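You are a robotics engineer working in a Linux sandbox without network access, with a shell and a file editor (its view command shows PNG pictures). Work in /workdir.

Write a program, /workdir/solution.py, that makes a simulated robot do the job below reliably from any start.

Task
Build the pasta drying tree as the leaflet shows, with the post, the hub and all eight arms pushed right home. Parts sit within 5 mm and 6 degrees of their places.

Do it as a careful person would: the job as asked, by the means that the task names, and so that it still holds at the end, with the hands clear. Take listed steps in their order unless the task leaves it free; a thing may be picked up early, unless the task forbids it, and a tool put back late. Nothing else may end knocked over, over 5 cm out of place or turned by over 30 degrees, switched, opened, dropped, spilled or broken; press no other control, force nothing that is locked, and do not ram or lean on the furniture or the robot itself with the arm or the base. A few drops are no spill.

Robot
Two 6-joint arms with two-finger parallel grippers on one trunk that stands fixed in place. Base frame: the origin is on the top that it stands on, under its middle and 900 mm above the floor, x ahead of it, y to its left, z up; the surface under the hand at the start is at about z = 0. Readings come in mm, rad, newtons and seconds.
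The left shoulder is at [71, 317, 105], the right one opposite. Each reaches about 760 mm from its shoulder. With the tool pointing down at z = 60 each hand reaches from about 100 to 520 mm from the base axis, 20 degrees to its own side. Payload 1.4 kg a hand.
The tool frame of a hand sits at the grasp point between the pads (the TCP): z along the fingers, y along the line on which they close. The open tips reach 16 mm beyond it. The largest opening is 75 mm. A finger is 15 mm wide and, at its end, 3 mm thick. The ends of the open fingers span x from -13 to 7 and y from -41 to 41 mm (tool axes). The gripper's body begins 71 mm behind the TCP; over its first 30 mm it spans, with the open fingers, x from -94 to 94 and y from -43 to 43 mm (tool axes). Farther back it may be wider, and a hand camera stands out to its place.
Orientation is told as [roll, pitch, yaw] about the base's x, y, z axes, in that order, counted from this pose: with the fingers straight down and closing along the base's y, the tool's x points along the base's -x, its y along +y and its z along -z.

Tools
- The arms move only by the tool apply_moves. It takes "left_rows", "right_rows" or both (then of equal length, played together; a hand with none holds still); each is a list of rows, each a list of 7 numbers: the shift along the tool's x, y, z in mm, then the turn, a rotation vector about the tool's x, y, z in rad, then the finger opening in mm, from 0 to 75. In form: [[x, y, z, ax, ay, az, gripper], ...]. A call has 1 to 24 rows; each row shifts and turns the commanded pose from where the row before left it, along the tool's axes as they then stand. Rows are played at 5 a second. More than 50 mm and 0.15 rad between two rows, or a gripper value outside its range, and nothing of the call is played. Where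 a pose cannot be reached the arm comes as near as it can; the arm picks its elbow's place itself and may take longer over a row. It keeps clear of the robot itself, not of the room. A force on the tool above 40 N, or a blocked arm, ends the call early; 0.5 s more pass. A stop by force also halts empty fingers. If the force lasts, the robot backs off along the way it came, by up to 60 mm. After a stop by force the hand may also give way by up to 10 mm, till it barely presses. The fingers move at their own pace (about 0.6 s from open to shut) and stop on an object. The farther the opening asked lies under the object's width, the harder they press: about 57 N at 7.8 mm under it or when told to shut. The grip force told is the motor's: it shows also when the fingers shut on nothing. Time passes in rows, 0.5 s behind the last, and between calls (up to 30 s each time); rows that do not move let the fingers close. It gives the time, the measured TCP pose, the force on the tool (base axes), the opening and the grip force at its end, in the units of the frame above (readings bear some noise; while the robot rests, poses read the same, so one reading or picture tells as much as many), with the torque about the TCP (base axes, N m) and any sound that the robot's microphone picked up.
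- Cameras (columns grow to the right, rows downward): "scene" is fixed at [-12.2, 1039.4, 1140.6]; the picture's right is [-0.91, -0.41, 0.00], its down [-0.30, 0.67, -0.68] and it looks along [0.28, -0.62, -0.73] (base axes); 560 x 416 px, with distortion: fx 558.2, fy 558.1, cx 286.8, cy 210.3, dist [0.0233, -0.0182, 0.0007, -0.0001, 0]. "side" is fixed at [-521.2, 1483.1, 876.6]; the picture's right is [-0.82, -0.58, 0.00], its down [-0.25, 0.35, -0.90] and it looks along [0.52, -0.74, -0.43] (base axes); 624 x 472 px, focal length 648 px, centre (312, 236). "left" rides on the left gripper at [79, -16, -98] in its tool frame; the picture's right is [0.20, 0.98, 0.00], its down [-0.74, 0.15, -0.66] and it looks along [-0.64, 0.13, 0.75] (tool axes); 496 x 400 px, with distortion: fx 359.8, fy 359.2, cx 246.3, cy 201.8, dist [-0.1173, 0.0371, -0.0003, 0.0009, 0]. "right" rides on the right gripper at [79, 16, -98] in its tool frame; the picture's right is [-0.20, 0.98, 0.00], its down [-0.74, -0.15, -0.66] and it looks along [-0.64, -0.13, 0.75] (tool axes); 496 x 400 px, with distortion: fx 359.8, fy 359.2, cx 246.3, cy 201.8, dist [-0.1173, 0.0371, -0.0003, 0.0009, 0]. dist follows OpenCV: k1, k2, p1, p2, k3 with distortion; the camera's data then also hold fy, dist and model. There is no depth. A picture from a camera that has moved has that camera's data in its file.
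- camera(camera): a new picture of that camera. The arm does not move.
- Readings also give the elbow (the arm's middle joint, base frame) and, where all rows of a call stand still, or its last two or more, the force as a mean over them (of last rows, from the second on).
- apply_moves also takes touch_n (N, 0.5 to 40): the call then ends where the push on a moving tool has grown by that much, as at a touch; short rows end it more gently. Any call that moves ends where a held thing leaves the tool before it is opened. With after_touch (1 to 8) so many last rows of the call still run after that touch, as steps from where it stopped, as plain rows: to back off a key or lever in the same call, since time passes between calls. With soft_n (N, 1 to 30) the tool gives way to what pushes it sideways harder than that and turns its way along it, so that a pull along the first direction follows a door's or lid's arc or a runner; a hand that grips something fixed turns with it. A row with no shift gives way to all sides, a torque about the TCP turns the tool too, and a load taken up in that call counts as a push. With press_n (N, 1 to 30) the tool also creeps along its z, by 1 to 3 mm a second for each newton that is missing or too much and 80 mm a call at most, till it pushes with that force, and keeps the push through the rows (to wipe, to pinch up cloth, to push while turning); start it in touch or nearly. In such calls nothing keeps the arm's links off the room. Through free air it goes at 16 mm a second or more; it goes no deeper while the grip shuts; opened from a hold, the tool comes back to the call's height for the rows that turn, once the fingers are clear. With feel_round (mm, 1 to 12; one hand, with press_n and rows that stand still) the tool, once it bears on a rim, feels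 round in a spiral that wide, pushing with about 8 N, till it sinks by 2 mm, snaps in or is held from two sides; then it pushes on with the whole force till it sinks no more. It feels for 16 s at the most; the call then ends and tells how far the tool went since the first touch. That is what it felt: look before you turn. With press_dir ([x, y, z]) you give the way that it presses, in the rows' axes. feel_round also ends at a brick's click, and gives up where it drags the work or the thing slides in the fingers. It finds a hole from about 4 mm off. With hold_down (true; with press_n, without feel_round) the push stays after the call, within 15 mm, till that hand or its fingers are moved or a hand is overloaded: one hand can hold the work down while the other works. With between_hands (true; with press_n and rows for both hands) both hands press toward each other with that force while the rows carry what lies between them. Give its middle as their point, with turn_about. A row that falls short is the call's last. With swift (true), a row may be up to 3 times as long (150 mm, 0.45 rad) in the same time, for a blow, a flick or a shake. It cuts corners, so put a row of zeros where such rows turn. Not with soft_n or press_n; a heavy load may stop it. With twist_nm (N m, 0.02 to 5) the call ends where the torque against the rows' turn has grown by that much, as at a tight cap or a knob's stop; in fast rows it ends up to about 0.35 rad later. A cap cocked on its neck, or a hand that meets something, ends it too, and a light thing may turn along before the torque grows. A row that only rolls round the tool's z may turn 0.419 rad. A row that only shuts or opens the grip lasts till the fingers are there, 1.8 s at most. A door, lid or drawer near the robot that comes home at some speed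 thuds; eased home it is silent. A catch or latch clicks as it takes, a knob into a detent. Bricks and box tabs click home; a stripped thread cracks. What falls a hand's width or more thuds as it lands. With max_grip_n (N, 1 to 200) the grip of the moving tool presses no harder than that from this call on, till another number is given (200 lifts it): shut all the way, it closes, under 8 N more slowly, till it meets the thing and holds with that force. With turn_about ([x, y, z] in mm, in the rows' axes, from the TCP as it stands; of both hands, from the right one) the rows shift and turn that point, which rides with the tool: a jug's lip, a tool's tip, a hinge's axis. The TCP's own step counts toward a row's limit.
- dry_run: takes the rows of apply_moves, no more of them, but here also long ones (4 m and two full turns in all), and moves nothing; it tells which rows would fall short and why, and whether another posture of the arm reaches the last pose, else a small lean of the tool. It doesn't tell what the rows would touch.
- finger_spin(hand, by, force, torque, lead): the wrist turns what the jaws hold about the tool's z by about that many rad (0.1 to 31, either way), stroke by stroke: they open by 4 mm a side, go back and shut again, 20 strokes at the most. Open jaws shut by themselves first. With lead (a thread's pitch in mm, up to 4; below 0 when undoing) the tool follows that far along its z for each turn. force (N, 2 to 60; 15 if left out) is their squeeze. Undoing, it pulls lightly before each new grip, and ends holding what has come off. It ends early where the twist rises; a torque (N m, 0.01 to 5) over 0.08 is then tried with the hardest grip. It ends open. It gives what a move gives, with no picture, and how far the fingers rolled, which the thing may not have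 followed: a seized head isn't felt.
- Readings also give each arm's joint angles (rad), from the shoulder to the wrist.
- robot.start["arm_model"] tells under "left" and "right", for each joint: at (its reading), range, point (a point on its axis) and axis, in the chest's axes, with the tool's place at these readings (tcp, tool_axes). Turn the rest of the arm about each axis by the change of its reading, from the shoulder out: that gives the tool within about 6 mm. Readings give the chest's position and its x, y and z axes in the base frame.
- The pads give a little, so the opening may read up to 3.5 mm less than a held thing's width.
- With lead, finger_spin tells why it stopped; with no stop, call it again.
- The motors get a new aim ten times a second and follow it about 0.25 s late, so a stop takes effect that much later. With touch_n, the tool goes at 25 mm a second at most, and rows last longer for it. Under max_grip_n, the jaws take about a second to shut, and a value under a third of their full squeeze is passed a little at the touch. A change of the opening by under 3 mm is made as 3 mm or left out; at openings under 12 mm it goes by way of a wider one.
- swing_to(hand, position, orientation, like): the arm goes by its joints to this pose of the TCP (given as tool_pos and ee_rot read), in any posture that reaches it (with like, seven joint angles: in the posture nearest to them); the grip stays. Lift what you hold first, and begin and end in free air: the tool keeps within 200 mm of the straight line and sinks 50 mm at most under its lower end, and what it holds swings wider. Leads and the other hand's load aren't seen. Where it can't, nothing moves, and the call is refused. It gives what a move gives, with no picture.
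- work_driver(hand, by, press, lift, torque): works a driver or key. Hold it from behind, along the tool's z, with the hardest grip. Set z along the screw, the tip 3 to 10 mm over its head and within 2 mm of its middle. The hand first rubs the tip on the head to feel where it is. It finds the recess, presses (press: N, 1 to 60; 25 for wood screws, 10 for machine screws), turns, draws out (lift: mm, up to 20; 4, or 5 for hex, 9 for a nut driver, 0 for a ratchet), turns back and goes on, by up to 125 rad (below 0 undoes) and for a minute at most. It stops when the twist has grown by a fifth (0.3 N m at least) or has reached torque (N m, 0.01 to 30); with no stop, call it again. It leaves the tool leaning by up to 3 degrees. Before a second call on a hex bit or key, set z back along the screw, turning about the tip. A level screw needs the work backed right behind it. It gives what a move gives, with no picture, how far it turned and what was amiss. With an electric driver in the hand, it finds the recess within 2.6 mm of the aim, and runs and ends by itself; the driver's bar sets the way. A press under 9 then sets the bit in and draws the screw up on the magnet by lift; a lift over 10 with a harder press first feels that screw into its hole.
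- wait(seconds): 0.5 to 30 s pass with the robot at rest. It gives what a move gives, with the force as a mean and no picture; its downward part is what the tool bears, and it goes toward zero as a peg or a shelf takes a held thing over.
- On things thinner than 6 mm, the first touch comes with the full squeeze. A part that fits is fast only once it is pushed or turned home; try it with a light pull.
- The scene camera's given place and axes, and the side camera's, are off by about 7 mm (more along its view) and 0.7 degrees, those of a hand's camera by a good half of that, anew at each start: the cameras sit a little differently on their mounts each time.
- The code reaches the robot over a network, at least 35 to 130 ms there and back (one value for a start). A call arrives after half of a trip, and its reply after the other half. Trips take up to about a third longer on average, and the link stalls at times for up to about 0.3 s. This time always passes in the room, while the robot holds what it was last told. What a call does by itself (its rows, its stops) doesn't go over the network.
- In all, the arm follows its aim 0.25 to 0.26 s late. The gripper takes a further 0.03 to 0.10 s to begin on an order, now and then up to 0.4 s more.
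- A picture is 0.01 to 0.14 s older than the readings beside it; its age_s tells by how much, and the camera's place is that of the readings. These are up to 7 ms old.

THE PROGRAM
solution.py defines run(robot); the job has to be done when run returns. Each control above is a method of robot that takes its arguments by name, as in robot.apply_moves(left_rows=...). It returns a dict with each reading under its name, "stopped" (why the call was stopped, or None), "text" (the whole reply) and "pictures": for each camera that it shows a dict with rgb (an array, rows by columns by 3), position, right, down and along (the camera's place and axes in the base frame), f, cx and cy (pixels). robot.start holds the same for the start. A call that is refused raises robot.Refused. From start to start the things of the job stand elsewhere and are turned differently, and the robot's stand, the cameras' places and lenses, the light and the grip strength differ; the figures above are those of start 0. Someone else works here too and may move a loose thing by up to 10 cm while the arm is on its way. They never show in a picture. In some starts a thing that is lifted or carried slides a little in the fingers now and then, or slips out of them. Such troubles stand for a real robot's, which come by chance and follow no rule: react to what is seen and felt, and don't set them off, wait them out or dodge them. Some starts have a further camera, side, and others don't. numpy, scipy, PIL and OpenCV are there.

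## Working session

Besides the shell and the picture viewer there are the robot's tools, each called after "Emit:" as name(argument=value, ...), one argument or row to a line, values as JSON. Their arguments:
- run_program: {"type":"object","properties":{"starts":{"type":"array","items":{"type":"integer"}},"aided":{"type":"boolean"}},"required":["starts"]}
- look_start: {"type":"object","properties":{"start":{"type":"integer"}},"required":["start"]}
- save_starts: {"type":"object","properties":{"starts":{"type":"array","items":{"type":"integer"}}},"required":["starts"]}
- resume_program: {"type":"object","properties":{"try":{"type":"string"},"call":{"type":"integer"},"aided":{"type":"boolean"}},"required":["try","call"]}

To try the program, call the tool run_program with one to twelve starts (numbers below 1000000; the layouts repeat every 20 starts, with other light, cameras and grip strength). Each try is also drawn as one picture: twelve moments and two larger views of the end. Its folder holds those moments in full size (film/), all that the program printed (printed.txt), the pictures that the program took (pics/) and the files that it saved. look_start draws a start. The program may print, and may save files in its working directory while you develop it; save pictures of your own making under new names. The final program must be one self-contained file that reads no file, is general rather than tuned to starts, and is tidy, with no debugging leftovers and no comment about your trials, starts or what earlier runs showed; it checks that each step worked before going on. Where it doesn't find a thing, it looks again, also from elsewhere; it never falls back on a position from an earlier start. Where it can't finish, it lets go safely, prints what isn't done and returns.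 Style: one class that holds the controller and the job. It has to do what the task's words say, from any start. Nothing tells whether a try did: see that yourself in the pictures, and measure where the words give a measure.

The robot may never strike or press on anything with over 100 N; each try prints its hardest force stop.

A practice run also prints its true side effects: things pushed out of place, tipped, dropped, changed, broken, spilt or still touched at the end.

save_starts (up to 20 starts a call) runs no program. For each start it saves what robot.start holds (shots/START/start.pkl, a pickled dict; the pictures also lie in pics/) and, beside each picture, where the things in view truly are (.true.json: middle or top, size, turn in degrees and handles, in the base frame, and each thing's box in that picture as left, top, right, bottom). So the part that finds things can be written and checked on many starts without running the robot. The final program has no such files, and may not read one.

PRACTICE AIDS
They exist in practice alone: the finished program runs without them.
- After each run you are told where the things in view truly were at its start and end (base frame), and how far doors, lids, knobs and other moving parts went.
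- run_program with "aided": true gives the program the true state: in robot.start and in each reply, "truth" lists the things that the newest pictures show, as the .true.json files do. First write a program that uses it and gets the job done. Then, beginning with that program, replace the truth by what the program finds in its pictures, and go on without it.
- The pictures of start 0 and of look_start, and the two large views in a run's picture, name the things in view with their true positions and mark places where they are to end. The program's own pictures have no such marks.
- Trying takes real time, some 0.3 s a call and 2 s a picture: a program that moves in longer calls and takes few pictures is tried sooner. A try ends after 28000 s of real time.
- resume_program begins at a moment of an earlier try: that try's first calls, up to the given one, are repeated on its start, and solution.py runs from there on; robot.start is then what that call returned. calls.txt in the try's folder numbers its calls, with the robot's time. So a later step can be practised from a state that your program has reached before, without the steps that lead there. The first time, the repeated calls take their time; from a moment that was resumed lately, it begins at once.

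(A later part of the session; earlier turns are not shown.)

```bash
cd /workdir; cat src/2_vis.py
```

```text
    # ---------------------------------------------------------------- vision

    def shot(self, arm, picture):
        """A picture with its lens. The fingers are grey, so the first pictures of them tell the
        camera's colour cast, which is taken out. A clipped red stays as warm as wood."""
        raw = picture['rgb'].astype(np.float32)
        shot = Rec(arm=arm, image=raw, holes=True, size=np.array(raw.shape[1::-1]), f=picture['f'],
                   focal=np.array([picture['f'], picture.get('fy', picture['f'])]),
                   centre=np.array([picture['cx'], picture['cy']]), dist=picture.get('dist', np.zeros(5)))
        if len(arm.tints) < 5:
            inside = np.vstack([(s[:, None] + s + s.mean(0)) / 3 for s in self.finger_solids(arm.width)[1:5:3]])
            grey = np.median(self.colours(shot, self.pixels(shot, carry(inv(self.mount(arm)), inside))), (0, 1))
            arm.tints.append((grey + 10) / (grey[1] + 10))
        red, green, blue = np.moveaxis(raw * np.float32(USUAL_TINT / np.median(arm.tints, 0)), -1, 0)
        red = np.where(raw[..., 0] > 250, np.maximum(red, np.minimum(1.2 * green, raw[..., 0])), red)
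        shot.image = np.dstack([red, green, blue])
        return shot

    @staticmethod
    def pixels(shot, points):
        """Pixels of points in the camera's frame."""
        x, y = np.moveaxis(points[..., :2] / np.maximum(points[..., 2:], 1), -1, 0)
        k1, k2, p1, p2, k3 = shot.dist
        r = np.minimum(x * x + y * y, 1.5)
        gain = 1 + r * (k1 + r * (k2 + r * k3))
        return shot.centre + shot.focal * np.stack([x * gain + 2 * p1 * x * y + p2 * (r + 2 * x * x),
                                                    y * gain + 2 * p2 * x * y + p1 * (r + 2 * y * y)], -1)

    @staticmethod
    def colours(shot, pixels):
        u, v = np.moveaxis(pixels.astype(np.float32), -1, 0)
        return cv2.remap(shot.image, u.copy(), v.copy(), cv2.INTER_LINEAR, borderMode=cv2.BORDER_REPLICATE)

    @staticmethod
    def likeness(kind, colours):
        """A measure that is higher on that kind of surface than around it."""
        red, green, blue = np.moveaxis(colours, -1, 0)
        if kind == 'wood':
            return 3 * (red - (green + blue) / 2) / (red + green + blue + 60)
        if kind == 'red':
            return 3 * (red - green) / (red + green + blue + 60)
        return -0.5 * np.log(colours.max(-1) + 30)

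    @staticmethod
    def finger_solids(width):
        """Three convex pieces for each finger, and the gripper's body."""
        solids = [np.array([[x, side * (width / 2 + y), z] for x0, x1, y0, y1, z in FINGER[k:k + 2]
                            for x, y in ((x0, y0), (x1, y0), (x1, y1), (x0, (y0 + y1) / 2 - 1.4))])
                  for side in (-1, 1) for k in range(3)]
        return solids + [np.vstack([square(1, z) * [54, 66, 1] - 40 * X for z in (-66, -90)])]

    @staticmethod
    def hull(points):
        """The outline of a convex solid in the camera's frame, as far as it is in front."""
        front, back = points[points[:, 2] >= 15], points[points[:, 2] < 15]
        if len(front) < 3:
            return None
        if len(back):
            a, b = (side[::1 + len(side) // 40] for side in (front, back))
            ways = b[:, None] - a
            front = np.vstack([front, *(a + ways * (15 - a[:, 2:]) / ways[..., 2:])])
        flat = (1000 * front[:, :2] / front[:, 2:]).astype(np.float32)
        return front[cv2.convexHull(flat, returnPoints=False)[:, 0]]

    @staticmethod
    def beyond(outline, points):
        """How far (rad) points are seen outside an outline."""
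        sides = unit(np.cross(np.roll(outline, -1, 0), outline))
        return (unit(points) @ sides.T).max(1)

    @staticmethod
    def trace(outline, step):
        """Points along an outline, evenly spaced as seen, and the outline's direction there."""
        ahead = np.roll(outline, -1, 0)
        lengths = norm(unit(ahead) - unit(outline), axis=1)
        ends = np.cumsum(lengths)
        at = np.arange(step / 2, ends[-1], step)
        k = np.searchsorted(ends, at)
        t = 1 - (ends[k] - at) / lengths[k]
        a, b = norm(outline[k], axis=1), norm(ahead[k], axis=1)
        t = t * a / (t * a + (1 - t) * b)
        return outline[k] + t[:, None] * (ahead - outline)[k], unit(ahead - outline)[k]

    def outlines(self, shot):
        """Outlines of the own fingers and of all parts and their holes, in the camera's frame."""
        arm = shot.arm
        view, found = inv(self.eye(arm)), []
        for k, solid in enumerate(self.finger_solids(arm.width)):
            kind = 'finger' if k in (0, 1, 3, 4) else 'mask'
            found.append((arm, kind, self.hull(carry(inv(self.mount(arm)), solid))))
        for part in self.known():
            T = view @ self.where(part)
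            for kind, solid in KIT[part.kind].solids:
                behind = kind == 'red' and inv(T)[2, 3] < HOLE_LEVEL
                found.append((part, 'mask' if behind else kind, self.hull(carry(T, solid))))
            for face, rim in KIT[part.kind].holes:
                face = T @ face
                if shot.holes and face[2, 3] > 40 and unit(face[:3, 3]) @ face[:3, 2] < -0.4:
                    found.append((part, 'hole', self.hull(carry(face, rim))))
        return [Rec(owner=owner, kind=kind, line=line) for owner, kind, line in found
                if line is not None and len(line) > 2]

    @staticmethod
    def screened(eye, points, balls):
        """Which points are hidden from the eye by spheres."""
        points, centres = points - eye, balls[:, :3] - eye
        ahead = unit(points) @ centres.T
        along = np.clip(ahead, 0, norm(points, axis=1)[:, None])
        return ((centres ** 2).sum(1) + along ** 2 - 2 * along * ahead < (balls[:, 3] + 1) ** 2).any(1)

    def in_view(self, shot, points):
        """Which points lie in the picture and not behind a robot arm."""
        pixels = self.pixels(shot, points)
        seen = (points[:, 2] > 20) & (pixels > 4).all(1) & (pixels < shot.size - 5).all(1)
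        arm, other = shot.arm, self.other(shot.arm)
        balls = np.vstack(self.balls(arm, arm.q)[:2] + self.balls(other, other.q, other.width))
        seen[seen] = ~self.screened(0, points[seen], carry_balls(inv(self.eye(arm)), balls))
        return seen

    def edges(self, shot, things):
        """Visible edge points of these things, each with how the state shifts it in the picture
        (flow) and across its edge (J)."""
        arm, outlines = shot.arm, self.outlines(shot)
        eye, eye_motion, edges = self.eye(arm), self.motion(arm), []
        eye_motion[:, arm.slots[MOUNT]] = screw(eye)
        for shape in outlines:
            if shape.kind == 'mask' or shape.owner not in things:
                continue
            points, ways = self.trace(shape.line, (2.5 if shape.kind == 'hole' else 4) / shot.f)
            seen = self.in_view(shot, points)
            for other in outlines:
                if other is not shape and seen.any() and self.may_hide(other, shape):
                    margin = 5 if other.owner is arm and shape.owner is not arm else 2.5
                    seen[seen] = self.beyond(other.line, points[seen]) > margin / shot.f
            if not seen.any():
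                continue
            points, ways = points[seen], ways[seen]
            pixels = self.pixels(shot, points)
            slopes = np.stack([(self.pixels(shot, points + 0.01 * a) - pixels) / 0.01 for a in (X, Y, Z)], -1)
            normals = unit(np.einsum('nij,nj->ni', slopes, ways))[:, ::-1] * [1, -1]
            push, levers = slopes @ eye[:3, :3].T, carry(eye, points)[:, None]
            flow = np.dstack([push, np.cross(levers, push)]) @ (self.motion(shape.owner) - eye_motion)
            J, bias = np.einsum('ni,nij->nj', normals, flow), shape.kind in ('wood', 'red')
            J[:, arm.slots[BIAS]] = bias
            noise = np.hypot(0.3, (0.4 if shape.kind == 'hole' else 0.12) * shot.f / points[:, 2])
            edges.append(Rec(owner=shape.owner, kind=shape.kind, normals=normals, flow=flow, J=J,
                             noise=noise, pixels=pixels + normals * bias * arm.errors[BIAS]))
        return edges

    @staticmethod
    def may_hide(other, shape):
        """Whether an edge is of no use where it overlaps this other outline."""
        if other.kind == 'hole':
            return False
        if shape.kind == 'finger':
            return other.owner is shape.owner
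        if shape.kind in ('hole', 'red'):
            under = other.owner.kind == 'foot' or other.owner.kind == 'post' and shape.owner.parent
            return other.owner is not shape.owner and not under
        return True

    def profiles(self, shot, edge, reach):
        """Colours across an edge at half-pixel steps, and how like an edge each step is."""
        steps = np.arange(-2 * reach - 5, 2 * reach + 6) / 2
        across = edge.pixels[:, None] + steps[:, None] * edge.normals[:, None]
        aside = (edge.normals[:, ::-1] * [1, -1])[:, None]
        colours = sum(self.colours(shot, across + k * aside) for k in (-1, 0, 1)) / 3
        like = self.likeness(edge.kind, colours)
        return colours, like[:, 3:-7] - like[:, 7:-3]

    def locate_edge(self, shot, edge, reach):
        """Sets how far out each point's edge is in the picture, and whether there is one."""
        colours, response = self.profiles(shot, edge, reach)
        steps = np.arange(-2 * reach, 2 * reach + 1) / 2
        best = (response * np.exp(-0.5 * (steps / reach) ** 2)).argmax(1)
        rows = np.arange(len(best))
        window = colours[rows[:, None], best[:, None] + np.arange(11)]
        inner, outer = window[:, :2].mean(1), window[:, -2:].mean(1)
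        change = inner - outer
        share = np.einsum('nkc,nc->nk', window[:, 2:-2] - outer[:, None], change)
        share /= (change ** 2).sum(1)[:, None] + 1e-6
        edge.offset = steps[best] - 1.75 + 0.5 * share.clip(-0.1, 1.1).sum(1)
        found = (response[rows, best] > 0.09) & (norm(change, axis=1) > 22)
        edge.found = found & (sum(np.roll(found, k) for k in range(-3, 4)) >= 6)
        edge.wooden = (self.likeness('wood', colours[:, [0, -1]]) > 0.16).all(1)
        middle = colours[:, 2 * reach + 1:2 * reach + 10]
        edge.pale = np.where(edge.found, (edge.offset < 0) & (outer.sum(1) > inner.sum(1)),
                             norm(middle[:, 4:] - middle[:, :-4], axis=-1).max(1) > 22)

    def lock_on(self, shot, edges):
        """The likeliest change of state that lays uncertain edges on those of the picture.
        It is sought by random draws, on the picture blurred less and less."""
        J, flow, pixels, normals = gather(edges, 'J', 'flow', 'pixels', 'normals')
        values, vectors = np.linalg.eigh(self.cov)
        root = vectors * np.sqrt(values.clip(0))
        ways = root @ np.linalg.svd(J @ root, full_matrices=False)[2][:8].T
        spread, mean, scatter = norm(J @ ways, axis=1).max(), np.zeros(ways.shape[1]), 1.4
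        if spread < 2:
            return np.zeros(self.size)
        kinds, layer = np.unique([edge.kind for edge in edges for _ in edge.J], return_inverse=True)
        few = slice(None, None, 1 + len(J) // 400)
        moves, pixels, normals, layer = (a[few] for a in (flow @ ways, pixels, normals, layer))
        likes = [self.likeness(kind, shot.image) for kind in kinds]
        for blur in np.geomspace(max(spread / 2.5, 1.5), 1.2, int(3 + np.log2(spread))):
            down, right = np.gradient([cv2.GaussianBlur(like, (0, 0), blur) for like in likes], axis=(1, 2))
            draws = mean + np.dot(self.rng.normal(size=(1500, len(mean))), scatter)
            draws[0] = mean
            u, v = np.rint(pixels + np.tensordot(draws, moves, (1, 2))).clip(0, shot.size - 1).astype(int).T
            at = layer[:, None], v, u
            response = -2.5 * blur * (right[at] * normals[:, :1] + down[at] * normals[:, 1:])
            score = few.step * response.clip(0, 0.25).sum(0) - 0.15 * (draws ** 2).sum(1)
            elite = draws[np.argsort(-score)[:30]]
            mean, scatter = elite[0], np.linalg.cholesky(np.cov(elite.T) + 1e-4 * np.eye(len(mean))).T
        return ways @ mean

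    def align(self, shot, things, search):
        """Moves the state until the things' edges match. Gives the edges, the new covariance
        and the surprise: the square of how many spreads the state had to move."""
        total, cov, surprise = np.zeros(self.size), self.cov, 0
        edges = self.edges(shot, things)
        if search and edges:
            total = self.lock_on(shot, edges)
            self.nudge(total)
        for reach in (9, 6, 4, 3, 3):
            edges = self.edges(shot, things)
            if not edges:
                break
            for edge in edges:
                self.locate_edge(shot, edge, reach)
            J, offset, noise = gather(edges, 'J', 'offset', 'noise')
            trust = np.concatenate([edge.found / (3 + edge.found.sum() / 25) for edge in edges])
            member = np.repeat(np.eye(len(edges)), [len(edge.J) for edge in edges], 0)
            # Each outline may also seem too fat or thin as a whole, the post's most: its faces glare.
            fatness = np.array([1.2 if edge.owner is self.post else 0.33 for edge in edges])
            step = np.zeros(self.size)
            for width in np.geomspace(reach / 2, max(0.7, reach / 6), 3):
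                weight = trust / (noise * (1 + ((offset - J @ step) / np.hypot(width, noise)) ** 2)) ** 2
                shared = member * weight[:, None]
                gain = J.T * weight - (J.T @ shared / (shared.sum(0) + fatness ** -2)) @ shared.T
                info = gain @ J
                cov = np.linalg.solve(np.eye(self.size) + self.cov @ info, self.cov)
                step = cov @ (gain @ offset + info @ total) - total
            self.nudge(step)
            total += step
            surprise = total @ gain @ (offset - J @ step)
        return edges, (cov + cov.T) / 2, surprise

    def snapshot(self):
        return self.cov.copy(), [arm.errors for arm in self.arms], [part.T for part in self.parts]

    def restore(self, snapshot):
        self.cov = snapshot[0].copy()
        for arm, errors in zip(self.arms, snapshot[1]):
            arm.errors = errors
        for part, T in zip(self.parts, snapshot[2]):
            part.T = T

    def fit(self, shot, things, search=True, strict=False):
        """Updates the filter from a picture. Gives the things that it confirms and refutes."""
        before, things, refuted = self.snapshot(), list(things), []
        while True:
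            edges, cov, shot.surprise = self.align(shot, things, search)
            support = np.array([self.support(thing, edges, strict) for thing in things])
            bad = support < (0.8 if strict else 0.55)
            if not bad.any() and shot.surprise < 80:
                self.cov = cov
                if shot.surprise > 30:  # the arm is less well known than was thought
                    self.cov[shot.arm.slots, shot.arm.slots] += 0.01 * ARM_ERRORS ** 2
                return [thing for thing, share in zip(things, support) if share > 0], refuted
            if not bad.any() or (support > 0.8).sum() < 2:  # the fit as a whole is in doubt
                bad = np.arange(len(things)) == np.nan_to_num(support, nan=2).argmin()
            refuted += [thing for thing, out in zip(things, bad) if out]
            things = [thing for thing in things if thing not in refuted]
            self.restore(before)

    @staticmethod
    def support(thing, edges, strict):
        """The share of a thing's outline that is there, leaving out wood seen against wood or
        paled by glare. A bar's sides fit anywhere along it, so its ends count apart."""
        hits, counts = np.zeros(2), np.zeros(2)
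        for edge in (edge for edge in edges if edge.owner is thing):
            hit = edge.found & (abs(edge.offset) < 0.8 + edge.noise)
            counted = hit | ~(edge.wooden | edge.pale & (not strict)) & (edge.kind == 'wood')
            end = abs(edge.J[:, thing.slots[2]]) > 0.25 if thing.kind in ('post', 'rod') else hit
            hits += hit.sum(), (edge.found & (abs(edge.offset) < 2.5) & end).sum()
            counts += counted.sum(), (counted & end).sum()
        if counts[0] < (30 if strict else 12):
            return np.nan
        if hits[1] < 2 and (strict or counts[1] > 5):
            return 0
        return hits[0] / counts[0]

    def best_pose(self, shot, part, poses):
        """Of poses with the same outline, takes the one whose holes the picture shows best."""
        scores = []
        for part.T in poses:
            rims = [self.profiles(shot, edge, 2)[1].max(1).clip(0, 0.25)
                    for edge in self.edges(shot, [part]) if edge.kind == 'hole']
            scores.append(np.concatenate(rims + [np.zeros(10)]).mean())
        part.T = poses[np.argmax(scores)]
        return max(scores) - min(scores)

    def top_view(self, shot, level, kind):
        """The picture laid flat at a height, 2 mm a cell: +1 on that kind of surface, -1 on
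        its ground, 0 where it is hidden or shows a known part. Also gives the place of cell (0, 0)."""
        grid = np.stack(np.broadcast_arrays(np.arange(40, 700, 2.0), np.arange(-560, 900, 2.0)[:, None],
                                            level), -1)
        points = carry(inv(self.eye(shot.arm)), grid)
        coarse = points[1::3, 1::3]
        free = self.in_view(shot, coarse.reshape(-1, 3)).reshape(coarse.shape[:2])
        free = np.pad(np.kron(free, np.ones((3, 3), bool)), (0, 2))[:len(grid), :grid.shape[1]]
        for shape in self.outlines(shot):
            if shape.kind != 'hole':
                free[free] = self.beyond(shape.line, points[free]) > 3 / shot.f
        colours = self.colours(shot, self.pixels(shot, points))
        like = self.likeness(kind, colours)
        if kind == 'wood':
            green = -self.likeness('red', colours)
            flat = free * (np.clip(10 * like - 0.5, 0, 1) - np.clip(15 * green - 0.6, 0, 1))
        else:
            flat = free * np.clip(10 * like - 5.5, -1, 1)
        x, y, w, h = cv2.boundingRect(free.astype(np.uint8))
        return flat[y:y + max(h, 1), x:x + max(w, 1)].astype(np.float32), grid[y, x]

    def spot_round(self, shot, level, kind, radius):
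        """The best guess, if any, for the middle of a disc at this height."""
        flat, corner = self.top_view(shot, level, kind)
        r = 2 * np.hypot(*np.mgrid[-60:61, -60:61]) / radius
        core, rim = (cv2.filter2D(flat, -1, mask / mask.sum(), borderType=cv2.BORDER_CONSTANT)
                     for mask in (r < 0.9, (r > 1.1) & (r < 1.1 + 16 / radius)))
        score = (core - rim) * (core > 0.55) * (rim < -0.35)
        row, column = np.unravel_index(score.argmax(), score.shape)
        return [corner + [2 * column, 2 * row, 0]] if score.max() > 0 else []

    def spot_bars(self, shot, level, length, width):
        """Guesses for the poses of bars that lie at this height, best first."""
        flat, corner = self.top_view(shot, level, 'wood')
        size, middle = int(np.hypot(*flat.shape)) + 60, (np.array(flat.shape[::-1]) - 1) / 2
        guesses = []
        for yaw in np.arange(0, pi, radians(2.5)):
            back = 1.0 * spin(Z, yaw)[:2, :3]
            back[:, 2] = middle - back[:, :2].sum(1) * size / 2
            turned = cv2.warpAffine(flat, back, (size, size), flags=cv2.INTER_LINEAR | cv2.WARP_INVERSE_MAP)
            strip, tip = cv2.blur(turned, (length // 4 * 2 - 1, 3)), cv2.blur(turned, (5, 3))
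            aside, ahead = int(0.4 * width + 2), length // 4 + 3
            flanks = -np.maximum(np.roll(strip, aside, 0), np.roll(strip, -aside, 0))
            ends = sum(np.roll(tip, k * (ahead - 7), 1) - np.roll(tip, k * ahead, 1) for k in (-1, 1))
            score = (np.minimum(strip, flanks) + 0.1 * ends) * (ends > 1) * (flanks > 0.3) * (strip > 0.45)
            for row, column in np.argwhere((score > 0) & (score == cv2.dilate(score, np.ones((15, 41))))):
                centre = corner + np.r_[2 * back @ [column, row, 1], 0]
                guesses.append((score[row, column], shift(centre) @ spin(Z, yaw) @ spin(Y, pi / 2)))
        best = []
        for _, T in sorted(guesses, key=lambda guess: -guess[0]):
            if all(norm(carry(inv(other), [T[:3, 3]])[0] / [99, 20, length / 2]) > 1 for other in best):
                best.append(T)
        return best

    def discover(self, shot):
        """Searches a picture for the parts whose place isn't known."""
        for kind in KIT:
            missing = [part for part in self.parts if part.kind == kind and part.T is None]
            if not missing:
                continue
            if kind == 'foot':
                guesses = [shift(p - 20 * Z) for p in self.spot_round(shot, BOARD + 20, 'wood', 80)]
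            elif kind == 'hub':
                guesses = [shift(p - KNOB_LEVEL * Z)
                           for p in self.spot_round(shot, BOARD + KNOB_LEVEL, 'red', 15)]
            else:
                guesses = self.spot_bars(shot, BOARD + 12, *((260, 24) if kind == 'post' else (170, 12)))
            for T in guesses:
                if missing and self.adopt(shot, missing[0], T):
                    missing.pop(0)

    def adopt(self, shot, part, T):
        """Tries a guess for a part that lies loose, and keeps it if the picture bears it out."""
        before = self.snapshot()
        height, tilt = (0.5, 0.15) if part.kind == 'foot' else (6, 2)
        self.put(part, None, T, 0, 0)
        self.loosen(part, [25, 25, height], [tilt, tilt, 8], about=pose(T[:3, :3].T))
        shot.holes = False
        good = part in self.fit(shot, [part], search=False, strict=True)[0]
        shot.holes = True
        if good and part.kind in ('foot', 'hub'):
            period = pi / 2 if part.kind == 'foot' else pi / 4
            good = self.best_pose(shot, part, part.T @ spin(Z, np.arange(-8, 8) / 16 * period)) > 0.03
            good = good and part in self.fit(shot, [part], search=False)[0]
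        if not good:
            self.restore(before)
        return good

    def root(self, part):
        """The lowest part of those that are joined with this one."""
        return self.root(part.parent) if part.parent in self.parts else part

    def family(self, root):
        return [part for part in self.known() if self.root(part) is root]

    def shake(self, part, mm):
        """Allows for a part having slid in the fingers, on the board or in its seat."""
        if part.parent in self.arms:
            scale, frame = ([1, 0.05, 1], [0.15, 1.2, 0.15]), inv(part.T)
        elif part.parent is None:
            scale, frame = ([1, 1, 0.02], [0.02, 0.02, 0.5]), pose(self.where(part)[:3, :3].T)
        else:
            scale, frame = ([0.05, 0.05, 1], [0.25, 0.25, 0.4]), shift(KIT[part.kind].lead * Z)
        self.loosen(part, *mm * np.array(scale), frame)

    def forget(self, part):
        part.last, part.T, part.parent, part.absent = self.where(part)[:3, 3], None, None, 0

    def snap(self, arm):
        return self.shot(arm, self.robot.camera(camera=arm.name)['pictures'][arm.name])

    def refit(self, shot, root, refuted, seen):
        """Seeks refuted parts close by, with those they are joined to. Gives the parts it confirms."""
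        family, before = self.family(root), self.snapshot()
        sizes = (5, 12) if root.parent or len(family) > 1 else (6,)
        if len(family) > 1 and not any(part in seen for part in family):
            sizes += (45,)  # the whole tree may have been moved
        for mm in sizes:
            for part in family:
                self.shake(part, mm if part is root else min(mm, 12) / (1 if part in refuted and mm < 45 else 5))
            found = self.fit(shot, family)[0]
            if any(part in found for part in refuted) and (mm < 45 or len(found) > 1):
                return found
            self.restore(before)
        return []

    def look(self, arm):
        """Takes a picture, updates all that it shows, and gives the parts that it confirms.
        A part that isn't where it was is sought close by; a loose one is else forgotten."""
        shot, before, eye = self.snap(arm), self.snapshot(), self.eye(arm)
        # From afar one rod in a rack is easily taken for the next.
        things = [part for part in self.known() if part.kind != 'rod' or part.parent
                  or norm((self.where(part) - eye)[:3, 3]) < 450]
        seen, refuted = self.fit(shot, things)
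        if len(refuted) > 1:  # more likely the camera is off than that all these have moved
            after = self.snapshot()
            self.restore(before)
            self.cov[arm.slots[DRIFT], arm.slots[DRIFT]] += radians(0.6) ** 2
            found, missed = self.fit(shot, things)
            if len(found) > len(seen):
                seen, refuted = found, missed
            else:
                self.restore(after)
        for root in [part for part in self.parts if part in map(self.root, refuted)]:
            seen += self.refit(shot, root, refuted, seen)
        for part in self.known():
            part.absent = 0 if part in seen else part.absent + (part in refuted)
            wanted = self.job and part is self.job.part
            if part.absent > (not wanted) and part.parent is None and self.family(part) == [part]:
                self.forget(part)
        missing = [part for part in self.parts if part.T is None]
        self.discover(shot)
        return seen + [part for part in missing if part.T is not None]
```

```bash
cd /workdir; cat src/3_move.py
```

```text
    # ---------------------------------------------------------------- planning

    @staticmethod
    def hand_balls(arm, width):
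        side = -1 if arm.name == 'left' else 1
        balls = [beads([-44, 0, -180], [-44, 0, -110], 31), [[86, 17 * side, -106, 17]],
                 beads([-10, 3 * side, -118], [70, 15 * side, -108], 8)]
        balls += [beads([-78, y, -86], [-8, y, -86], 19) for y in (-27, 0, 27)]
        carriage = max(13, 31 - width / 2)  # a shut finger's carriage stands out on the far side
        finger = np.vstack([[[0, 1.5, 11, 5.5], [1, 2.5, 2, 6], [-11, 2, 2, 5.5], [-1, 4, -10, 8],
                             [-20, 3, -10, 7], [-4, 7, -24, 11], [-29, 5, -24, 10]],
                            beads([-46, 9, -43], [-6, 11, -43], 13),
                            beads([-72, carriage, -63], [-6, carriage, -60], 15)])
        return np.vstack(balls + [(finger + [0, width / 2, 0, 0]) * [1, s, 1, 1] for s in (-1, 1)])

    def balls(self, arm, q, width=None):
        """Spheres round the base, upper arm, forearm, wrist and hand. The hand is as it is now,
        with what it holds, or else empty and open by this width."""
        frames = self.frames(arm, q)
        hand = self.hand_balls(arm, arm.width if width is None else width)
        if arm.held and width is None:
            hand = np.vstack([hand, carry_balls(arm.held.T, KIT[arm.held.kind].balls)])
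        return [carry_balls(T, balls) for T, balls in zip(frames[:4] + frames[6:], arm.balls + [hand])]

    @staticmethod
    def between(balls, others):
        """Smallest gap between two sets of spheres."""
        a, b = balls[..., :3], others[..., :3]
        squares = (a * a).sum(-1)[..., None] + (b * b).sum(-1)[..., None, :] - 2 * a @ b.swapaxes(-1, -2)
        return (np.sqrt(squares.clip(0)) - balls[..., 3:] - others[..., None, :, 3]).min((-1, -2))

    def part_gap(self, balls, ignore=()):
        """Smallest gap between spheres and the parts that no hand holds."""
        gap = np.full(balls.shape[:-2], 99.0)
        for part in self.known():
            if part not in ignore and part.parent not in self.arms:
                x, y, z = np.moveaxis(carry(inv(self.where(part)), balls[..., :3]), -1, 0)
                for radius, z0, z1 in KIT[part.kind].hull:
                    out, over = np.hypot(x, y) - radius, np.maximum(z0 - z, z - z1)
                    apart = np.hypot(out.clip(0), over.clip(0)) + np.maximum(out, over).clip(None, 0)
                    gap = np.minimum(gap, (apart - balls[..., 3]).min(-1))
        return gap

    def room_gap(self, balls):
        """Smallest gap to the board, the robot's mast and mounting plates, the leaflet that leans
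        back at the far side of the bench area and the clutter round that area."""
        x, y, z, radius = np.moveaxis(balls, -1, 0)
        (_, y0), (x1, y1) = self.bench
        sides = np.maximum.reduce([np.minimum(y - y0, y1 - y), z - 200, 180 - x])
        slope = np.minimum.reduce([0.85 * (x1 - x) + 0.52 * z, y - y0 - 150, y1 - 150 - y])
        front = np.maximum.reduce([x1 - x, z - 280, slope])
        mast = np.hypot((x - 20).clip(0), y) - 50
        x2, y2, _ = self.left.links[0][:3, 3]
        plates = np.maximum(abs(x - x2) - 40, 0.7 * (abs(abs(y) - y2) + z) - 105)
        board = np.where(radius < 7.5, z + 10, z) - BOARD
        return (np.minimum.reduce([sides, front, mast, plates, board]) - radius).min(-1)

    def clearance(self, arm, q, ignore=(), width=None, alone=False, extra=()):
        """Smallest gap between the arm at q and anything else, extra spheres included."""
        base, upper, *outer = self.balls(arm, q, width=width)
        moving = np.concatenate(outer, -2)
        whole = np.concatenate([upper + [0, 0, 0, 8], moving], -2)  # the elbow's place is least sure
        gaps = [self.room_gap(moving), self.part_gap(whole, ignore),
                self.between(np.concatenate(outer[1:], -2), np.concatenate([base, upper], -2)) - 12]
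        if len(extra):
            gaps.append(self.between(whole, extra))
        if not alone:
            other = self.other(arm)
            gaps.append(self.between(moving, np.vstack(self.balls(other, other.q))) - 10)
        return np.minimum.reduce(gaps)

    def other(self, arm):
        return self.left if arm is self.right else self.right

    def margin(self, arm, tools, **options):
        """For rows of tool poses: the least slack or clearance."""
        q = self.aim(arm, tools.reshape(-1, *tools.shape[-3:]))
        room = self.slack(arm, q).min(-1)
        near = np.flatnonzero(room > 0)
        for k in np.array_split(near, 1 + len(near) * q.shape[1] // 150) if len(near) else ():
            room[k] = np.minimum(room[k], self.clearance(arm, q[k], **options).min(-1))
        return room.reshape(tools.shape[:-3])

    def route(self, arm, goal):
        """Waypoints of a clear way to these joint angles, or None. It grows a random tree from
        either end, and asks for less room the longer it takes."""
        def clearance(q):
            return np.minimum.reduce([self.clearance(arm, q)]
                                     + [norm((q - bar) * LEVERS, axis=1) / 2 - 20 for bar in arm.barred])

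        ends = np.array([arm.goal, goal])
        room, slack, wanted = clearance(ends), min(self.slack(arm, ends).min(), 6), 22

        def clear(a, b):
            q = np.linspace(a, b, int(norm((b - a) * LEVERS) / 14) + 2)
            away = norm((q[:, None] - ends) * LEVERS, axis=-1)
            return (self.slack(arm, q).min() > slack - 1e-6
                    and (clearance(q) > np.minimum((room - 2 + away / 12).min(1), wanted)).all())

        trees = [[[end]] for end in ends]
        path = list(ends) if clear(*ends) else None
        for k in range(0 if path else 1500):
            wanted = max(22 - k / 40, 13)
            target = ends[0] + self.rng.random() * (goal - ends[0])
            target += self.rng.normal(size=6) * self.rng.uniform(0.1, 0.3 + k / 500)
            target = target.clip(arm.limits[0] + 0.07, arm.limits[1] - 0.07)
            grown, facing = (min(tree, key=lambda branch: norm((branch[-1] - target) * LEVERS))
                             for tree in (trees[k % 2], trees[1 - k % 2]))
            way = target - grown[-1]
            node = grown[-1] + way * min(1, self.rng.uniform(30, 220) / norm(way * LEVERS))
            if clear(grown[-1], node):
                trees[k % 2].append(grown + [node])
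                if clear(node, facing[-1]):
                    path = (grown + [node] + facing[::-1])[::-1 if k % 2 else 1]
                    break
        if path is None:
            return None
        short = [0]
        while short[-1] < len(path) - 1:
            short.append(next(k for k in range(len(path) - 1, short[-1], -1)
                              if k == short[-1] + 1 or clear(path[short[-1]], path[k])))
        return np.array([path[k] for k in short[1:]])

    def viewpoints(self, arm, points, distance, dislike, extra):
        """Joint angles from which the camera sees these points, best first: along a line of sight
        that the function dislike rates low."""
        point = np.mean(points, 0)
        heading = np.arctan2(*(point - arm.links[0][:3, 3])[1::-1])
        yaw, pitch, roll, column, row, far = self.rng.uniform(
            [-2.4, -0.6, -2.2, -0.3, -0.4, 0.8], [2.4, 2.0, 2.2, 0.3, 0.05, 1.6], (30000, 6)).T
        eyes = spin(Z, heading + yaw) @ spin(Y, -pitch) @ DOWN @ spin(Z, roll) @ self.mount(arm)
        rays = np.einsum('nij,nj->ni', eyes[:, :3, :3], unit(np.c_[column, row, np.ones(len(row))]))
        eyes[:, :3, 3] = point - distance * far[:, None] * rays
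        q = self.aim(arm, eyes @ inv(self.mount(arm)))
        easy = (self.slack(arm, q) > 9) & (abs(q[:, 4]) < radians(67))
        q, eyes, rays, far = (a[easy] for a in (q, eyes, rays, far))
        seen = carry(inv(eyes), points).reshape(-1, 3)
        hidden = (abs(seen[:, :2]) > seen[:, 2:] * [0.66, 0.52]).any(1)
        for solid in self.finger_solids(arm.width):
            hidden |= self.beyond(self.hull(carry(inv(self.mount(arm)), solid)), seen) < 0.03
        hidden = hidden.reshape(len(q), len(points))
        cost = dislike(rays) + abs(far - 1) + norm((q - arm.q) * LEVERS, axis=1) / 3000
        order, other = np.argsort(cost + 2 * hidden.mean(1)), self.other(arm)
        screens = np.vstack(self.balls(other, other.q, other.width))
        clear = []
        for k in range(0, len(order), 100):
            batch = order[k:k + 100]
            clear += list(batch[self.clearance(arm, q[batch], extra=extra) > 22])
            if len(clear) > 40:
                break
        for k in clear:
            hidden[k] |= self.screened(eyes[k, :3, 3], points, screens)
        return q[sorted(clear, key=lambda k: cost[k] + 2 * hidden[k].mean())]

    # ---------------------------------------------------------------- moving

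    def play(self, arm, path):
        """Sends joint commands as rows. Where the robot would meet itself, it notes that instead."""
        for k in range(0, len(path), 24):
            tools = self.chain(arm, np.vstack([arm.sent, path[k:k + 24]]))[6]
            steps = untwist(inv(tools[:-1]) @ tools[1:])
            rows = {arm.name + '_rows': np.c_[steps, np.full(len(steps), arm.grip)].tolist()}
            short = abs(steps).max() > 1e-6 and re.search(r'short: row (\d+)', self.robot.dry_run(**rows)['text'])
            if short:
                arm.goal = arm.sent - arm.trim
                arm.barred.append(path[k + int(short[1]) - 1])
                raise RuntimeError(f'the {arm.name} arm cannot go that way')
            reply = self.robot.apply_moves(**rows)
            arm.sent = path[k:k + 24][-1]
            self.note(reply)
            if reply['stopped'] or any('out of reach' in key for key in reply):
                arm.sent, arm.goal, arm.trim = arm.q, arm.q, np.zeros(6)
                raise RuntimeError(f"the move was stopped: {reply['stopped'] or 'out of reach'}")

    def follow(self, arm, waypoints, pace, rest=1):
        """Moves through joint waypoints at about pace mm a row."""
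        arm.goal = waypoints[-1]
        nodes = np.vstack([arm.sent, np.clip(waypoints + arm.trim, *arm.limits + [[0.004], [-0.004]])])
        fine = np.vstack([nodes[:1]] + [np.linspace(a, b, 21)[1:] for a, b in zip(nodes, nodes[1:])])
        tools = self.chain(arm, fine)[6]
        steps = untwist(inv(tools[:-1]) @ tools[1:])
        length = np.cumsum(np.maximum(norm(steps[:, :3], axis=1), 230 * norm(steps[:, 3:], axis=1)) + 1e-6)
        count = int(length[-1] / pace) + 1
        at = np.r_[np.arange(1, count + 1) / count, np.ones(rest)] * length[-1]
        self.play(arm, np.array([np.interp(at, np.r_[0, length], column) for column in fine.T]).T)

    def travel(self, arm, goal):
        """Tries ways to these joint angles till the robot accepts one, and tells whether it did."""
        arm.barred = []
        for tries in range(6):
            barred = any(norm((goal - bar) * LEVERS) < 20 for bar in arm.barred)
            waypoints = None if barred or self.slack(arm, goal) < 0 else self.route(arm, goal)
            if waypoints is None:
                break
            arm.trim = np.zeros(6)
            try:
                self.follow(arm, waypoints, 28, rest=2)
                return True
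            except RuntimeError:
                if len(arm.barred) == tries:
                    raise
        return False

    def go(self, arm, *goals):
        """Goes to the first of these joint angles to which there is a clear way."""
        if not any(self.travel(arm, goal) for goal in goals):
            raise RuntimeError(f'there is no clear way for the {arm.name} arm')
        if arm.held:
            self.shake(arm.held, 1.5)

    def straight(self, arm, T):
        """Joint waypoints of the straight line to the tool pose T."""
        start = self.frames(arm, arm.goal)[6]
        q = self.aim(arm, start @ twist(np.linspace(0, 1, 9)[1:, None] * untwist(inv(start) @ T)))
        if self.slack(arm, q).min() < 0:
            raise RuntimeError(f'the {arm.name} arm is at a joint limit')
        return q

    def slide(self, arm, T, pace=12.0):
        self.follow(arm, self.straight(arm, T), pace)

    def servo(self, arm, T, gain=0.6):
        """A short, slow move. Friction leaves the joints off their goals, so a share of the last
        miss is added to the commands."""
        arm.trim = arm.trim + gain * (arm.goal - arm.q)
        self.slide(arm, T, 4)

    def fingers(self, arm, opening):
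        arm.grip = float(opening)
        self.play(arm, np.tile(arm.sent, (4, 1)))

    def view(self, arm, points, distance, dislike, extra=()):
        """Looks at some points from a good place. Gives the parts that the picture confirms."""
        if arm.grip < 70:
            self.fingers(arm, 75)
        goals = self.viewpoints(arm, np.asarray(points, float), distance, dislike, extra)
        if not len(goals):
            return []
        self.go(arm, *goals[:9:3])
        return self.look(arm)

    def park(self, arm):
        goal = radians([85 * np.sign(arm.links[0][1, 3]), -120, 105, 75, 0, 0])
        if norm(arm.goal - goal) > 0.01:
            self.go(arm, goal)
```

```bash
cd /workdir; sed -n 1,330p src/4_job.py
```

```text
    # ---------------------------------------------------------------- finding the parts

    def scan(self, arm, patches):
        """Looks down on patches of the bench, as long as some part is missing."""
        if arm.held:
            return
        for x, y in patches:
            if len(self.known()) < len(self.parts):
                points = [[x + dx, y + dy, 20] for dx in (-150, -70, 0, 70, 150) for dy in (-55, 0, 55)]
                self.view(arm, points, 310, lambda rays: np.arccos(-rays[:, 2]))
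        self.park(arm)

    def rise(self):
        """Learns from the own fingers how each camera sits, and lifts both hands off the bench."""
        for arm in self.arms:
            self.fit(self.shot(arm, self.robot.start['pictures'][arm.name]), [arm])
            self.follow(arm, np.array([arm.q - [0, 0.6, 0, 0, 0, 0]]), 25)

    def survey(self):
        """Finds the parts, and with them the errors of both arms."""
        self.scan(self.left, [(375, y) for y in (540, 420, 300, 180)])
        self.scan(self.right, [(375, y) for y in (230, 110, -10, -130)])
        self.search()

    def measure_bench(self):
        """The area that is free of clutter ends a hand's width beyond the rods' places."""
        for rod in self.rods:
            if rod.T is not None and rod.parent is None:
                rod.origin = self.where(rod)
        spots = np.array([rod.origin[:3, 3] for rod in self.rods if rod.origin is not None])
        if len(spots) > 4:
            self.bench = np.array([[0, spots[:, 1].min() - 115],
                                   [np.median(spots[:, 0]) + ROD_HALF + 30, spots[:, 1].max() + 115]])

    def racked(self, part):
        return part.kind == 'rod' and self.where(part)[2, 3] > BOARD + 11

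    def search(self):
        """Looks for missing parts round their last places, then all over, from new places each time."""
        for part in self.parts:
            if part.T is None and part.last is not None:
                arm = min(self.arms, key=lambda arm: (bool(arm.held), norm(arm.links[0][:3, 3] - part.last)))
                self.scan(arm, [(min(part.last[0], 400), part.last[1] + dy) for dy in (0, -90, 90)])
        for x in (400, 280):
            aside = self.rng.uniform(-50, 50)
            self.scan(self.left, [(x, y + aside) for y in range(600, 150, -110)])
            self.scan(self.right, [(x, y + aside) for y in range(-170, 280, 110)])

    def require(self, *parts):
        """Makes sure that the places of these parts are known."""
        if any(part.T is None for part in parts):
            self.search()
        for part in parts:
            if part.T is None:
                raise RuntimeError(f'the {part.kind} is not to be seen')

    # ---------------------------------------------------------------- choosing what comes next

    def make_places(self):
        """Where parts belong, with the leaflet's step. A place has several seats that look the
        same. The hub's holes don't tell how its socket is turned, so it has a row for each case."""
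        turns = spin(Z, np.arange(8) * pi / 4)
        places = [('post', self.foot, 2, turns[None, ::2] @ shift((FOOT_HEIGHT + SHOULDER) * Z)),
                  ('hub', self.post, 3, np.array([turns[::2], turns[1::2]]) @ shift(SHOULDER * Z))]
        rolls = spin(Z, radians([[180 + turn for turn in sorted(range(-120, 121, 12), key=abs)]]))
        places += [('rod', self.hub, 4 + k % 2, T @ shift((ROD_HALF - HOLE_DEPTH) * Z) @ rolls)
                   for k, T in enumerate(HOLE_FRAMES)]
        return [Rec(kind=kind, base=base, step=step, seats=seats, part=None, home=False, pushes=0,
                    trust=np.ones(2)) for kind, base, step, seats in places]

    def turns(self, part):
        """Renamings of a loose part's axes that leave it looking the same. Bars get their x up."""
        if part.kind == 'hub':
            return spin(Z, np.arange(8) * pi / 4)
        roll = upward(self.where(part))
        return spin(Z, roll - wrap(roll, pi / 2) * (part.kind == 'post')) @ spin(X, np.array([0, pi]))

    def rods_by(self, step, but=None):
        """Spheres round the rods that will be in the hub by the end of a step."""
        seats = [place.seats[0, 0] for place in self.places[2:] if place.step <= step and place is not but]
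        return carry_balls(self.where(self.hub) @ np.array(seats), KIT['rod'].balls).reshape(-1, 4) if seats else ()

    def grasp_pose(self, part, grips):
        """Tool poses for grips on a part, raised where the fingertips would touch the ground."""
        tools = self.where(part) @ grips
        ground = min(BOARD, self.where(part)[2, 3] - 6) + 1.5
        tips = carry(tools, square(1, 16) * [6.5, KIT[part.kind].opening / 2, 1])[..., 2].min(-1)
        return shift((ground - tips).clip(0)[..., None] * Z) @ tools

    def pick_room(self, arm, part, step):
        """Room for taking a loose part up, for each of its turns and grips. Grasps that are like
        one that has failed come last."""
        kit, turns = KIT[part.kind], self.turns(part)
        tools = self.grasp_pose(part, turns[:, None] @ kit.grips)
        loose = [other for other in self.known() if other.parent is None and other.kind == 'rod']
        room = self.margin(arm, np.stack([tools, tools @ shift(-70 * Z), shift(60 * Z) @ tools], -3),
                           ignore=loose + [part], width=kit.opening, alone=True, extra=self.rods_by(step))
        hand = self.hand_balls(arm, kit.opening)
        hands = carry_balls(tools, hand)
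        close = np.minimum(self.part_gap(hands, [part]), self.part_gap(hands[..., hand[:, 2] < -70, :]) - 8)
        if self.racked(part):
            close = np.minimum(close, self.between(hands, carry_balls(self.where(part) @ turns[0], RACK_RAILS)))
        room = np.minimum(room, 15 * close)
        if part.kind == 'post':  # held far from its middle, it may sag in the fingers
            room = np.minimum(room, 400 / (abs(kit.grips[:, 2, 3]) + 1))
        for T in self.shunned:
            like = norm((tools - T)[..., :3, :] * [50, 50, 50, 1], axis=(-1, -2)) < 25
            room[like] = np.minimum(room[like], 3 + room[like] / 10)
        return room

    def seat_room(self, arm, place, seats, grips, back=35):
        """Room for putting a part in and drawing the hand back, for these seats and grips."""
        kit, seats = KIT[place.kind], self.where(place.base) @ seats
        stops = [seats @ shift(out * Z) @ grips for out in (-kit.give, max(kit.depth + 14, 0.6 * kit.hover))]
        room = self.margin(arm, np.stack(stops + [seats @ grips @ shift(-back * Z)], -3), width=kit.width + 22,
                           ignore=[place.part, place.base if place.kind == 'hub' else None], alone=True,
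                           extra=self.rods_by(place.step, place))
        if place.kind == 'rod':  # close to its own shoulder, the other hand can hardly watch
            apart = norm((seats - self.other(arm).links[0])[..., :2, 3], axis=-1)
            room = np.minimum(room, (apart / 2 - 110).clip(2))
        return room

    def grip_rooms(self, place):
        """Room for putting a part into a place, for each hand and grip."""
        grips = KIT[place.kind].grips[:, None, None]
        return np.array([self.seat_room(arm, place, place.seats, grips) for arm in self.arms]).max(3).min(2)

    def choose(self):
        """The next job in the leaflet's order, for the part nearest to the tree. All rods are
        matched with holes, arms and grips at once, so that none is left without room."""
        first = min((place for place in self.places if not place.part), key=lambda place: place.step)
        places = [place for place in self.places if place.kind == first.kind and not place.part]
        if any(part.T is None for part in self.parts if part.kind == first.kind):
            self.search()
        self.require(first.base)
        self.measure_bench()
        parts = [part for part in self.known() if part.kind == first.kind and part.parent is None]
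        if not parts:
            raise RuntimeError(f'there is no {first.kind} to be seen')
        parts.sort(key=lambda part: norm((self.where(part) - self.where(self.foot))[:3, 3]))
        grips = KIT[first.kind].grips
        picks = {step: np.array([[self.pick_room(arm, part, 0 if (part, step) == (parts[0], first.step) else step)
                                  for arm in self.arms] for part in parts])
                 for step in {place.step for place in places}}
        rooms = []
        for place in places:
            pick, seat = picks[place.step], self.grip_rooms(place)[:, None]
            room = np.minimum(pick, seat) + 0.1 * np.minimum(pick + seat, 60)
            rooms.append(np.minimum(room, 3 + (room - 3) * place.trust[:, None, None]))
        best = np.max(rooms, (2, 3, 4))
        matched = list(zip(*linear_sum_assignment(np.exp(-best.clip(-50) / 5))))
        stand, astray = self.places[0], norm((self.where(self.foot) - WORKPLACE)[:2, 3]) > 25
        if stand.home and stand.pushes < 4 and astray and min(best[pair] for pair in matched) < 7:
            stand.pushes += 1
            return self.choose_again(stand)  # which draws the tree back to the workplace
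        pairs = [(i, k) for i, k in np.argwhere(best > 3) if places[i].step == first.step]
        if pairs:
            i, k = min(pairs, key=lambda pair: (pair not in matched, pair[1], -best[pair]))
            place, part, room = places[i], parts[k], rooms[i][k]
        else:  # the part is first laid down somewhere else
            place, part, room = first, parts[0], picks[first.step][0]
        if room.max() < 3:
            self.forget(part)  # so that it is looked at afresh
            raise RuntimeError(f'no hand can take the {part.kind} up')
        side, turn, grip = np.unravel_index(room.argmax(), room.shape)
        self.attach(part, None, self.turns(part)[turn])
        self.tell('job', part.kind, self.parts.index(part), self.where(part)[:3, 3], 'place', self.places.index(place), self.arms[side].name, grips[grip][:3, 3], grips[grip][:3, 2], 'direct' if pairs else 'DETOUR', room.max().round(1))
        return Rec(part=part, place=place, arm=self.arms[side], grip=grips[grip], seat=None, setbacks=0,
                   detour=not pairs)

    def choose_again(self, place):
        """The job of pushing a part home that stands out of its seat."""
        part, grips = place.part, KIT[place.kind].grips
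        rooms = np.array([self.seat_room(arm, place, place.seats[0], grips[:, None], 70) for arm in self.arms])
        if rooms.max() < 3:
            raise RuntimeError(f'no hand can get at the {part.kind} to push it home')
        side, grip, seat = np.unravel_index(rooms.argmax(), rooms.shape)
        self.attach(part, place.base, spin(Z, untwist(inv(part.T) @ place.seats[0, seat])[5]))
        place.home = False
        self.tell('job again', part.kind, self.places.index(place), self.arms[side].name, rooms.max())
        return Rec(part=part, place=place, arm=self.arms[side], grip=grips[grip], seat=place.seats[0, seat],
                   setbacks=0, detour=False)

    def tell(self, *words):
        pass

    # ---------------------------------------------------------------- picking

    def pick(self, job):
        """Takes the job's part, looking twice on the way that it is still there, and lifts a loose one."""
        arm, part, kit, start = job.arm, job.part, KIT[job.part.kind], self.where(job.part)
        loose = part.parent is None
        self.park(self.other(arm))
        self.fingers(arm, kit.opening if loose else kit.width + 22)
        self.go(arm, self.aim(arm, self.grasp_pose(part, job.grip) @ shift(-70 * Z)))
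        for back in (28, 4):
            self.look(arm)
            if part.T is None or norm((self.where(part) - start)[:3] * [60, 60, 60, 1]) > 22:
                raise RuntimeError(f'the {part.kind} has been moved')
            self.slide(arm, self.grasp_pose(part, job.grip) @ shift(-back * Z), 10)
        self.servo(arm, self.grasp_pose(part, job.grip))
        if loose:
            part.origin, job.grasp = self.where(part), self.where(arm)
        self.take(job)
        if loose:
            self.slide(arm, shift(60 * Z) @ self.where(arm))
            self.shake(part, 1)
            self.look(arm)

    def take(self, job):
        """Shuts the fingers, which bring the part into their middle plane."""
        arm, part, opening = job.arm, job.part, job.arm.grip
        self.fingers(arm, 0)
        if abs(arm.width - KIT[part.kind].width + 1) > 3:
            self.shunned.append(self.where(arm))
            self.fingers(arm, opening)
            self.slide(arm, self.where(arm) @ shift(-50 * Z))
            self.shake(part, 3)
            self.look(arm)
            raise RuntimeError(f'the fingers missed the {part.kind}')
        slip = untwist(inv(self.where(arm)) @ self.where(part) @ job.grip) * [1, 0, 1, 0, 1, 0]
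        self.put(part, arm, twist(slip) @ inv(job.grip), 0, 0)
        self.loosen(part, [2, 0.25, 2], [0.6, 2, 0.6], about=job.grip)
        arm.held, job.place.part = part, None

    def free_spots(self, part):
        """Poses in which a held part could lie on the board, nearest first to where it came from."""
        kit, ((_, y0), (x1, y1)) = KIT[part.kind], self.bench
        ways = np.mgrid[-240:121:24, -288:289:24, :1].reshape(3, -1).T
        spots = shift(ways[np.argsort(norm(ways, axis=1))]) @ part.origin
        spots[1:, 2, 3] = BOARD + (part.kind != 'hub') * kit.width / 2
        balls = carry_balls(spots, kit.balls)
        free = ((balls[..., :2] > [x1 - 310, y0 + 80]) & (balls[..., :2] < [x1 - 20, y1 - 80])).all((1, 2))
        for rod in self.rods:
            if rod.origin is not None:
                free &= self.between(balls, carry_balls(rod.origin @ spin(Z, upward(rod.origin)), RACK_RAILS)) > 5
        free[0] = True
        return spots[free & (self.part_gap(balls) > 6)]

    def choose_spot(self, job):
        """The nearest spot for the held part from which a hand can well bring it to its place."""
        part, place, options = job.part, job.place, []
        seat = 0 if place.base.T is None else self.grip_rooms(place)[:, None]
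        for spot in self.free_spots(part):
            spots = spot @ inv(place.seats[0, 0]) @ place.seats[0]
            tools = spots @ inv(part.T)
            room = self.margin(job.arm, shift(np.outer([30, 50], Z)) @ tools[:, None], alone=True)
            later = -99
            if room.max() > 6:
                lying = Rec(kind=part.kind, parent=None, T=spot)
                later = np.minimum([self.pick_room(arm, lying, place.step) for arm in self.arms], seat).max()
            options.append((min(room.max(), 6), later, spots[(room.clip(None, 12) - tools[:, 2, 2]).argmax()]))
            if later > (9 if len(options) > 1 or job.detour else 3):
                break
        return max(options, key=lambda option: option[:2])[2]

    def set_down(self, job):
        """Lays the held part back on the bench."""
        arm, part, spot = job.arm, job.part, self.choose_spot(job)
        self.tell('set down', spot[:3, 3])
        if hasattr(job, 'grasp'):
            self.shunned.append(job.grasp)
        self.park(self.other(arm))
        self.go(arm, self.aim(arm, shift(50 * Z) @ spot @ inv(part.T)))
        self.look(arm)
        self.slide(arm, shift(8 * Z) @ spot @ inv(part.T), 8)
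        self.servo(arm, shift(Z) @ spot @ inv(part.T))
        self.fingers(arm, KIT[part.kind].opening)
        arm.held = self.job = None
        self.put(part, None, spot, 3, 3)
        self.slide(arm, self.where(arm) @ shift(-60 * Z))
        self.look(arm)

    # ---------------------------------------------------------------- lining up

    def seat_pose(self, job):
        return self.where(job.place.base) @ job.seat

    def tool_for(self, job, out):
        """The tool pose that holds the job's part this far out of its seat."""
        return self.seat_pose(job) @ shift(out * Z) @ inv(job.part.T)

    def miss(self, part, place):
        """How far the part's leading point is beside and out of where it belongs."""
        lead = [KIT[part.kind].lead * Z]
        return (carry(inv(self.where(place.base) @ place.seats[0, 0]) @ self.where(part), lead) - lead)[0]

    def doubt(self, part, base, weights):
        """Covariance of the part's leading point against the base, weighted along the part's axes."""
        G, T = self.motion(part) - self.motion(base), self.where(part)
        J = G[:3] + np.cross(G[3:].T, carry(T, [KIT[part.kind].lead * Z])).T
        J = T[:3, :3] * weights @ T[:3, :3].T @ J
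        return J @ self.cov @ J.T

    def hover(self, job, out):
        """Carries the part to the roomiest of its seats, stopping this far out if there is room."""
        self.require(job.place.base)
        seats = job.place.seats[0]
        room = self.seat_room(job.arm, job.place, seats, inv(job.part.T))
        self.tell('   seat room', room.max())
        if room.max() <= 0:
            self.set_down(job)
            raise RuntimeError(f'the {job.part.kind} sits badly in the fingers')
        job.seat = seats[room.argmax()]
        self.park(self.other(job.arm))
        outs = np.linspace(KIT[job.part.kind].depth + 14, out, 5)
        tools = np.array([self.tool_for(job, out) for out in outs])
        room = self.margin(job.arm, tools[:, None], width=job.arm.width, alone=True, ignore=[job.place.base])
        best = (np.minimum.accumulate(room).clip(None, 10) + outs / 100).argmax()
        self.go(job.arm, *self.aim(job.arm, tools[[best, 0]]))

    def watch(self, arm, part, base, dislike, extra=()):
        """Has a free hand look at a part and its base."""
        post = [-130, -100, -30, 40] if part.parent in self.arms else [-90, 100, 120, 130, 140]
        marks = {'post': (post, ring(80, FOOT_HEIGHT, 6), 310),
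                 'hub': ([0, 0, 20, 40, 60], np.outer([40, 90, 130], Z), 190),
                 'rod': ([-80, -55, 55, 85, 88], ring(HUB_RADIUS, 17, 5), 235)}
        levels, points, distance = marks[part.kind]
        own = np.vstack([np.outer(levels, Z)] + [ring(HUB_RADIUS, 0, 4)] * (part is self.hub))
        points = np.vstack([carry(self.where(part), own), carry(self.where(base), points)])
        return self.view(arm, points, distance, dislike, extra)

    def assist(self, job, dislike):
        """Has the other hand watch the job, out of the way that the working hand is to take."""
        way = [self.tool_for(job, 0), self.tool_for(job, 0) @ shift(-35 * Z), self.tool_for(job, 30)]
        extra = np.concatenate(self.balls(job.arm, self.aim(job.arm, np.array(way)))[2:], 1).reshape(-1, 4)
        base = self.where(job.place.base)
        seen = self.watch(self.other(job.arm), job.part, job.place.base, dislike, extra)
        if job.place.base.T is None or norm((self.where(job.place.base) - base)[:3] * [20, 20, 20, 1]) > 25:
```

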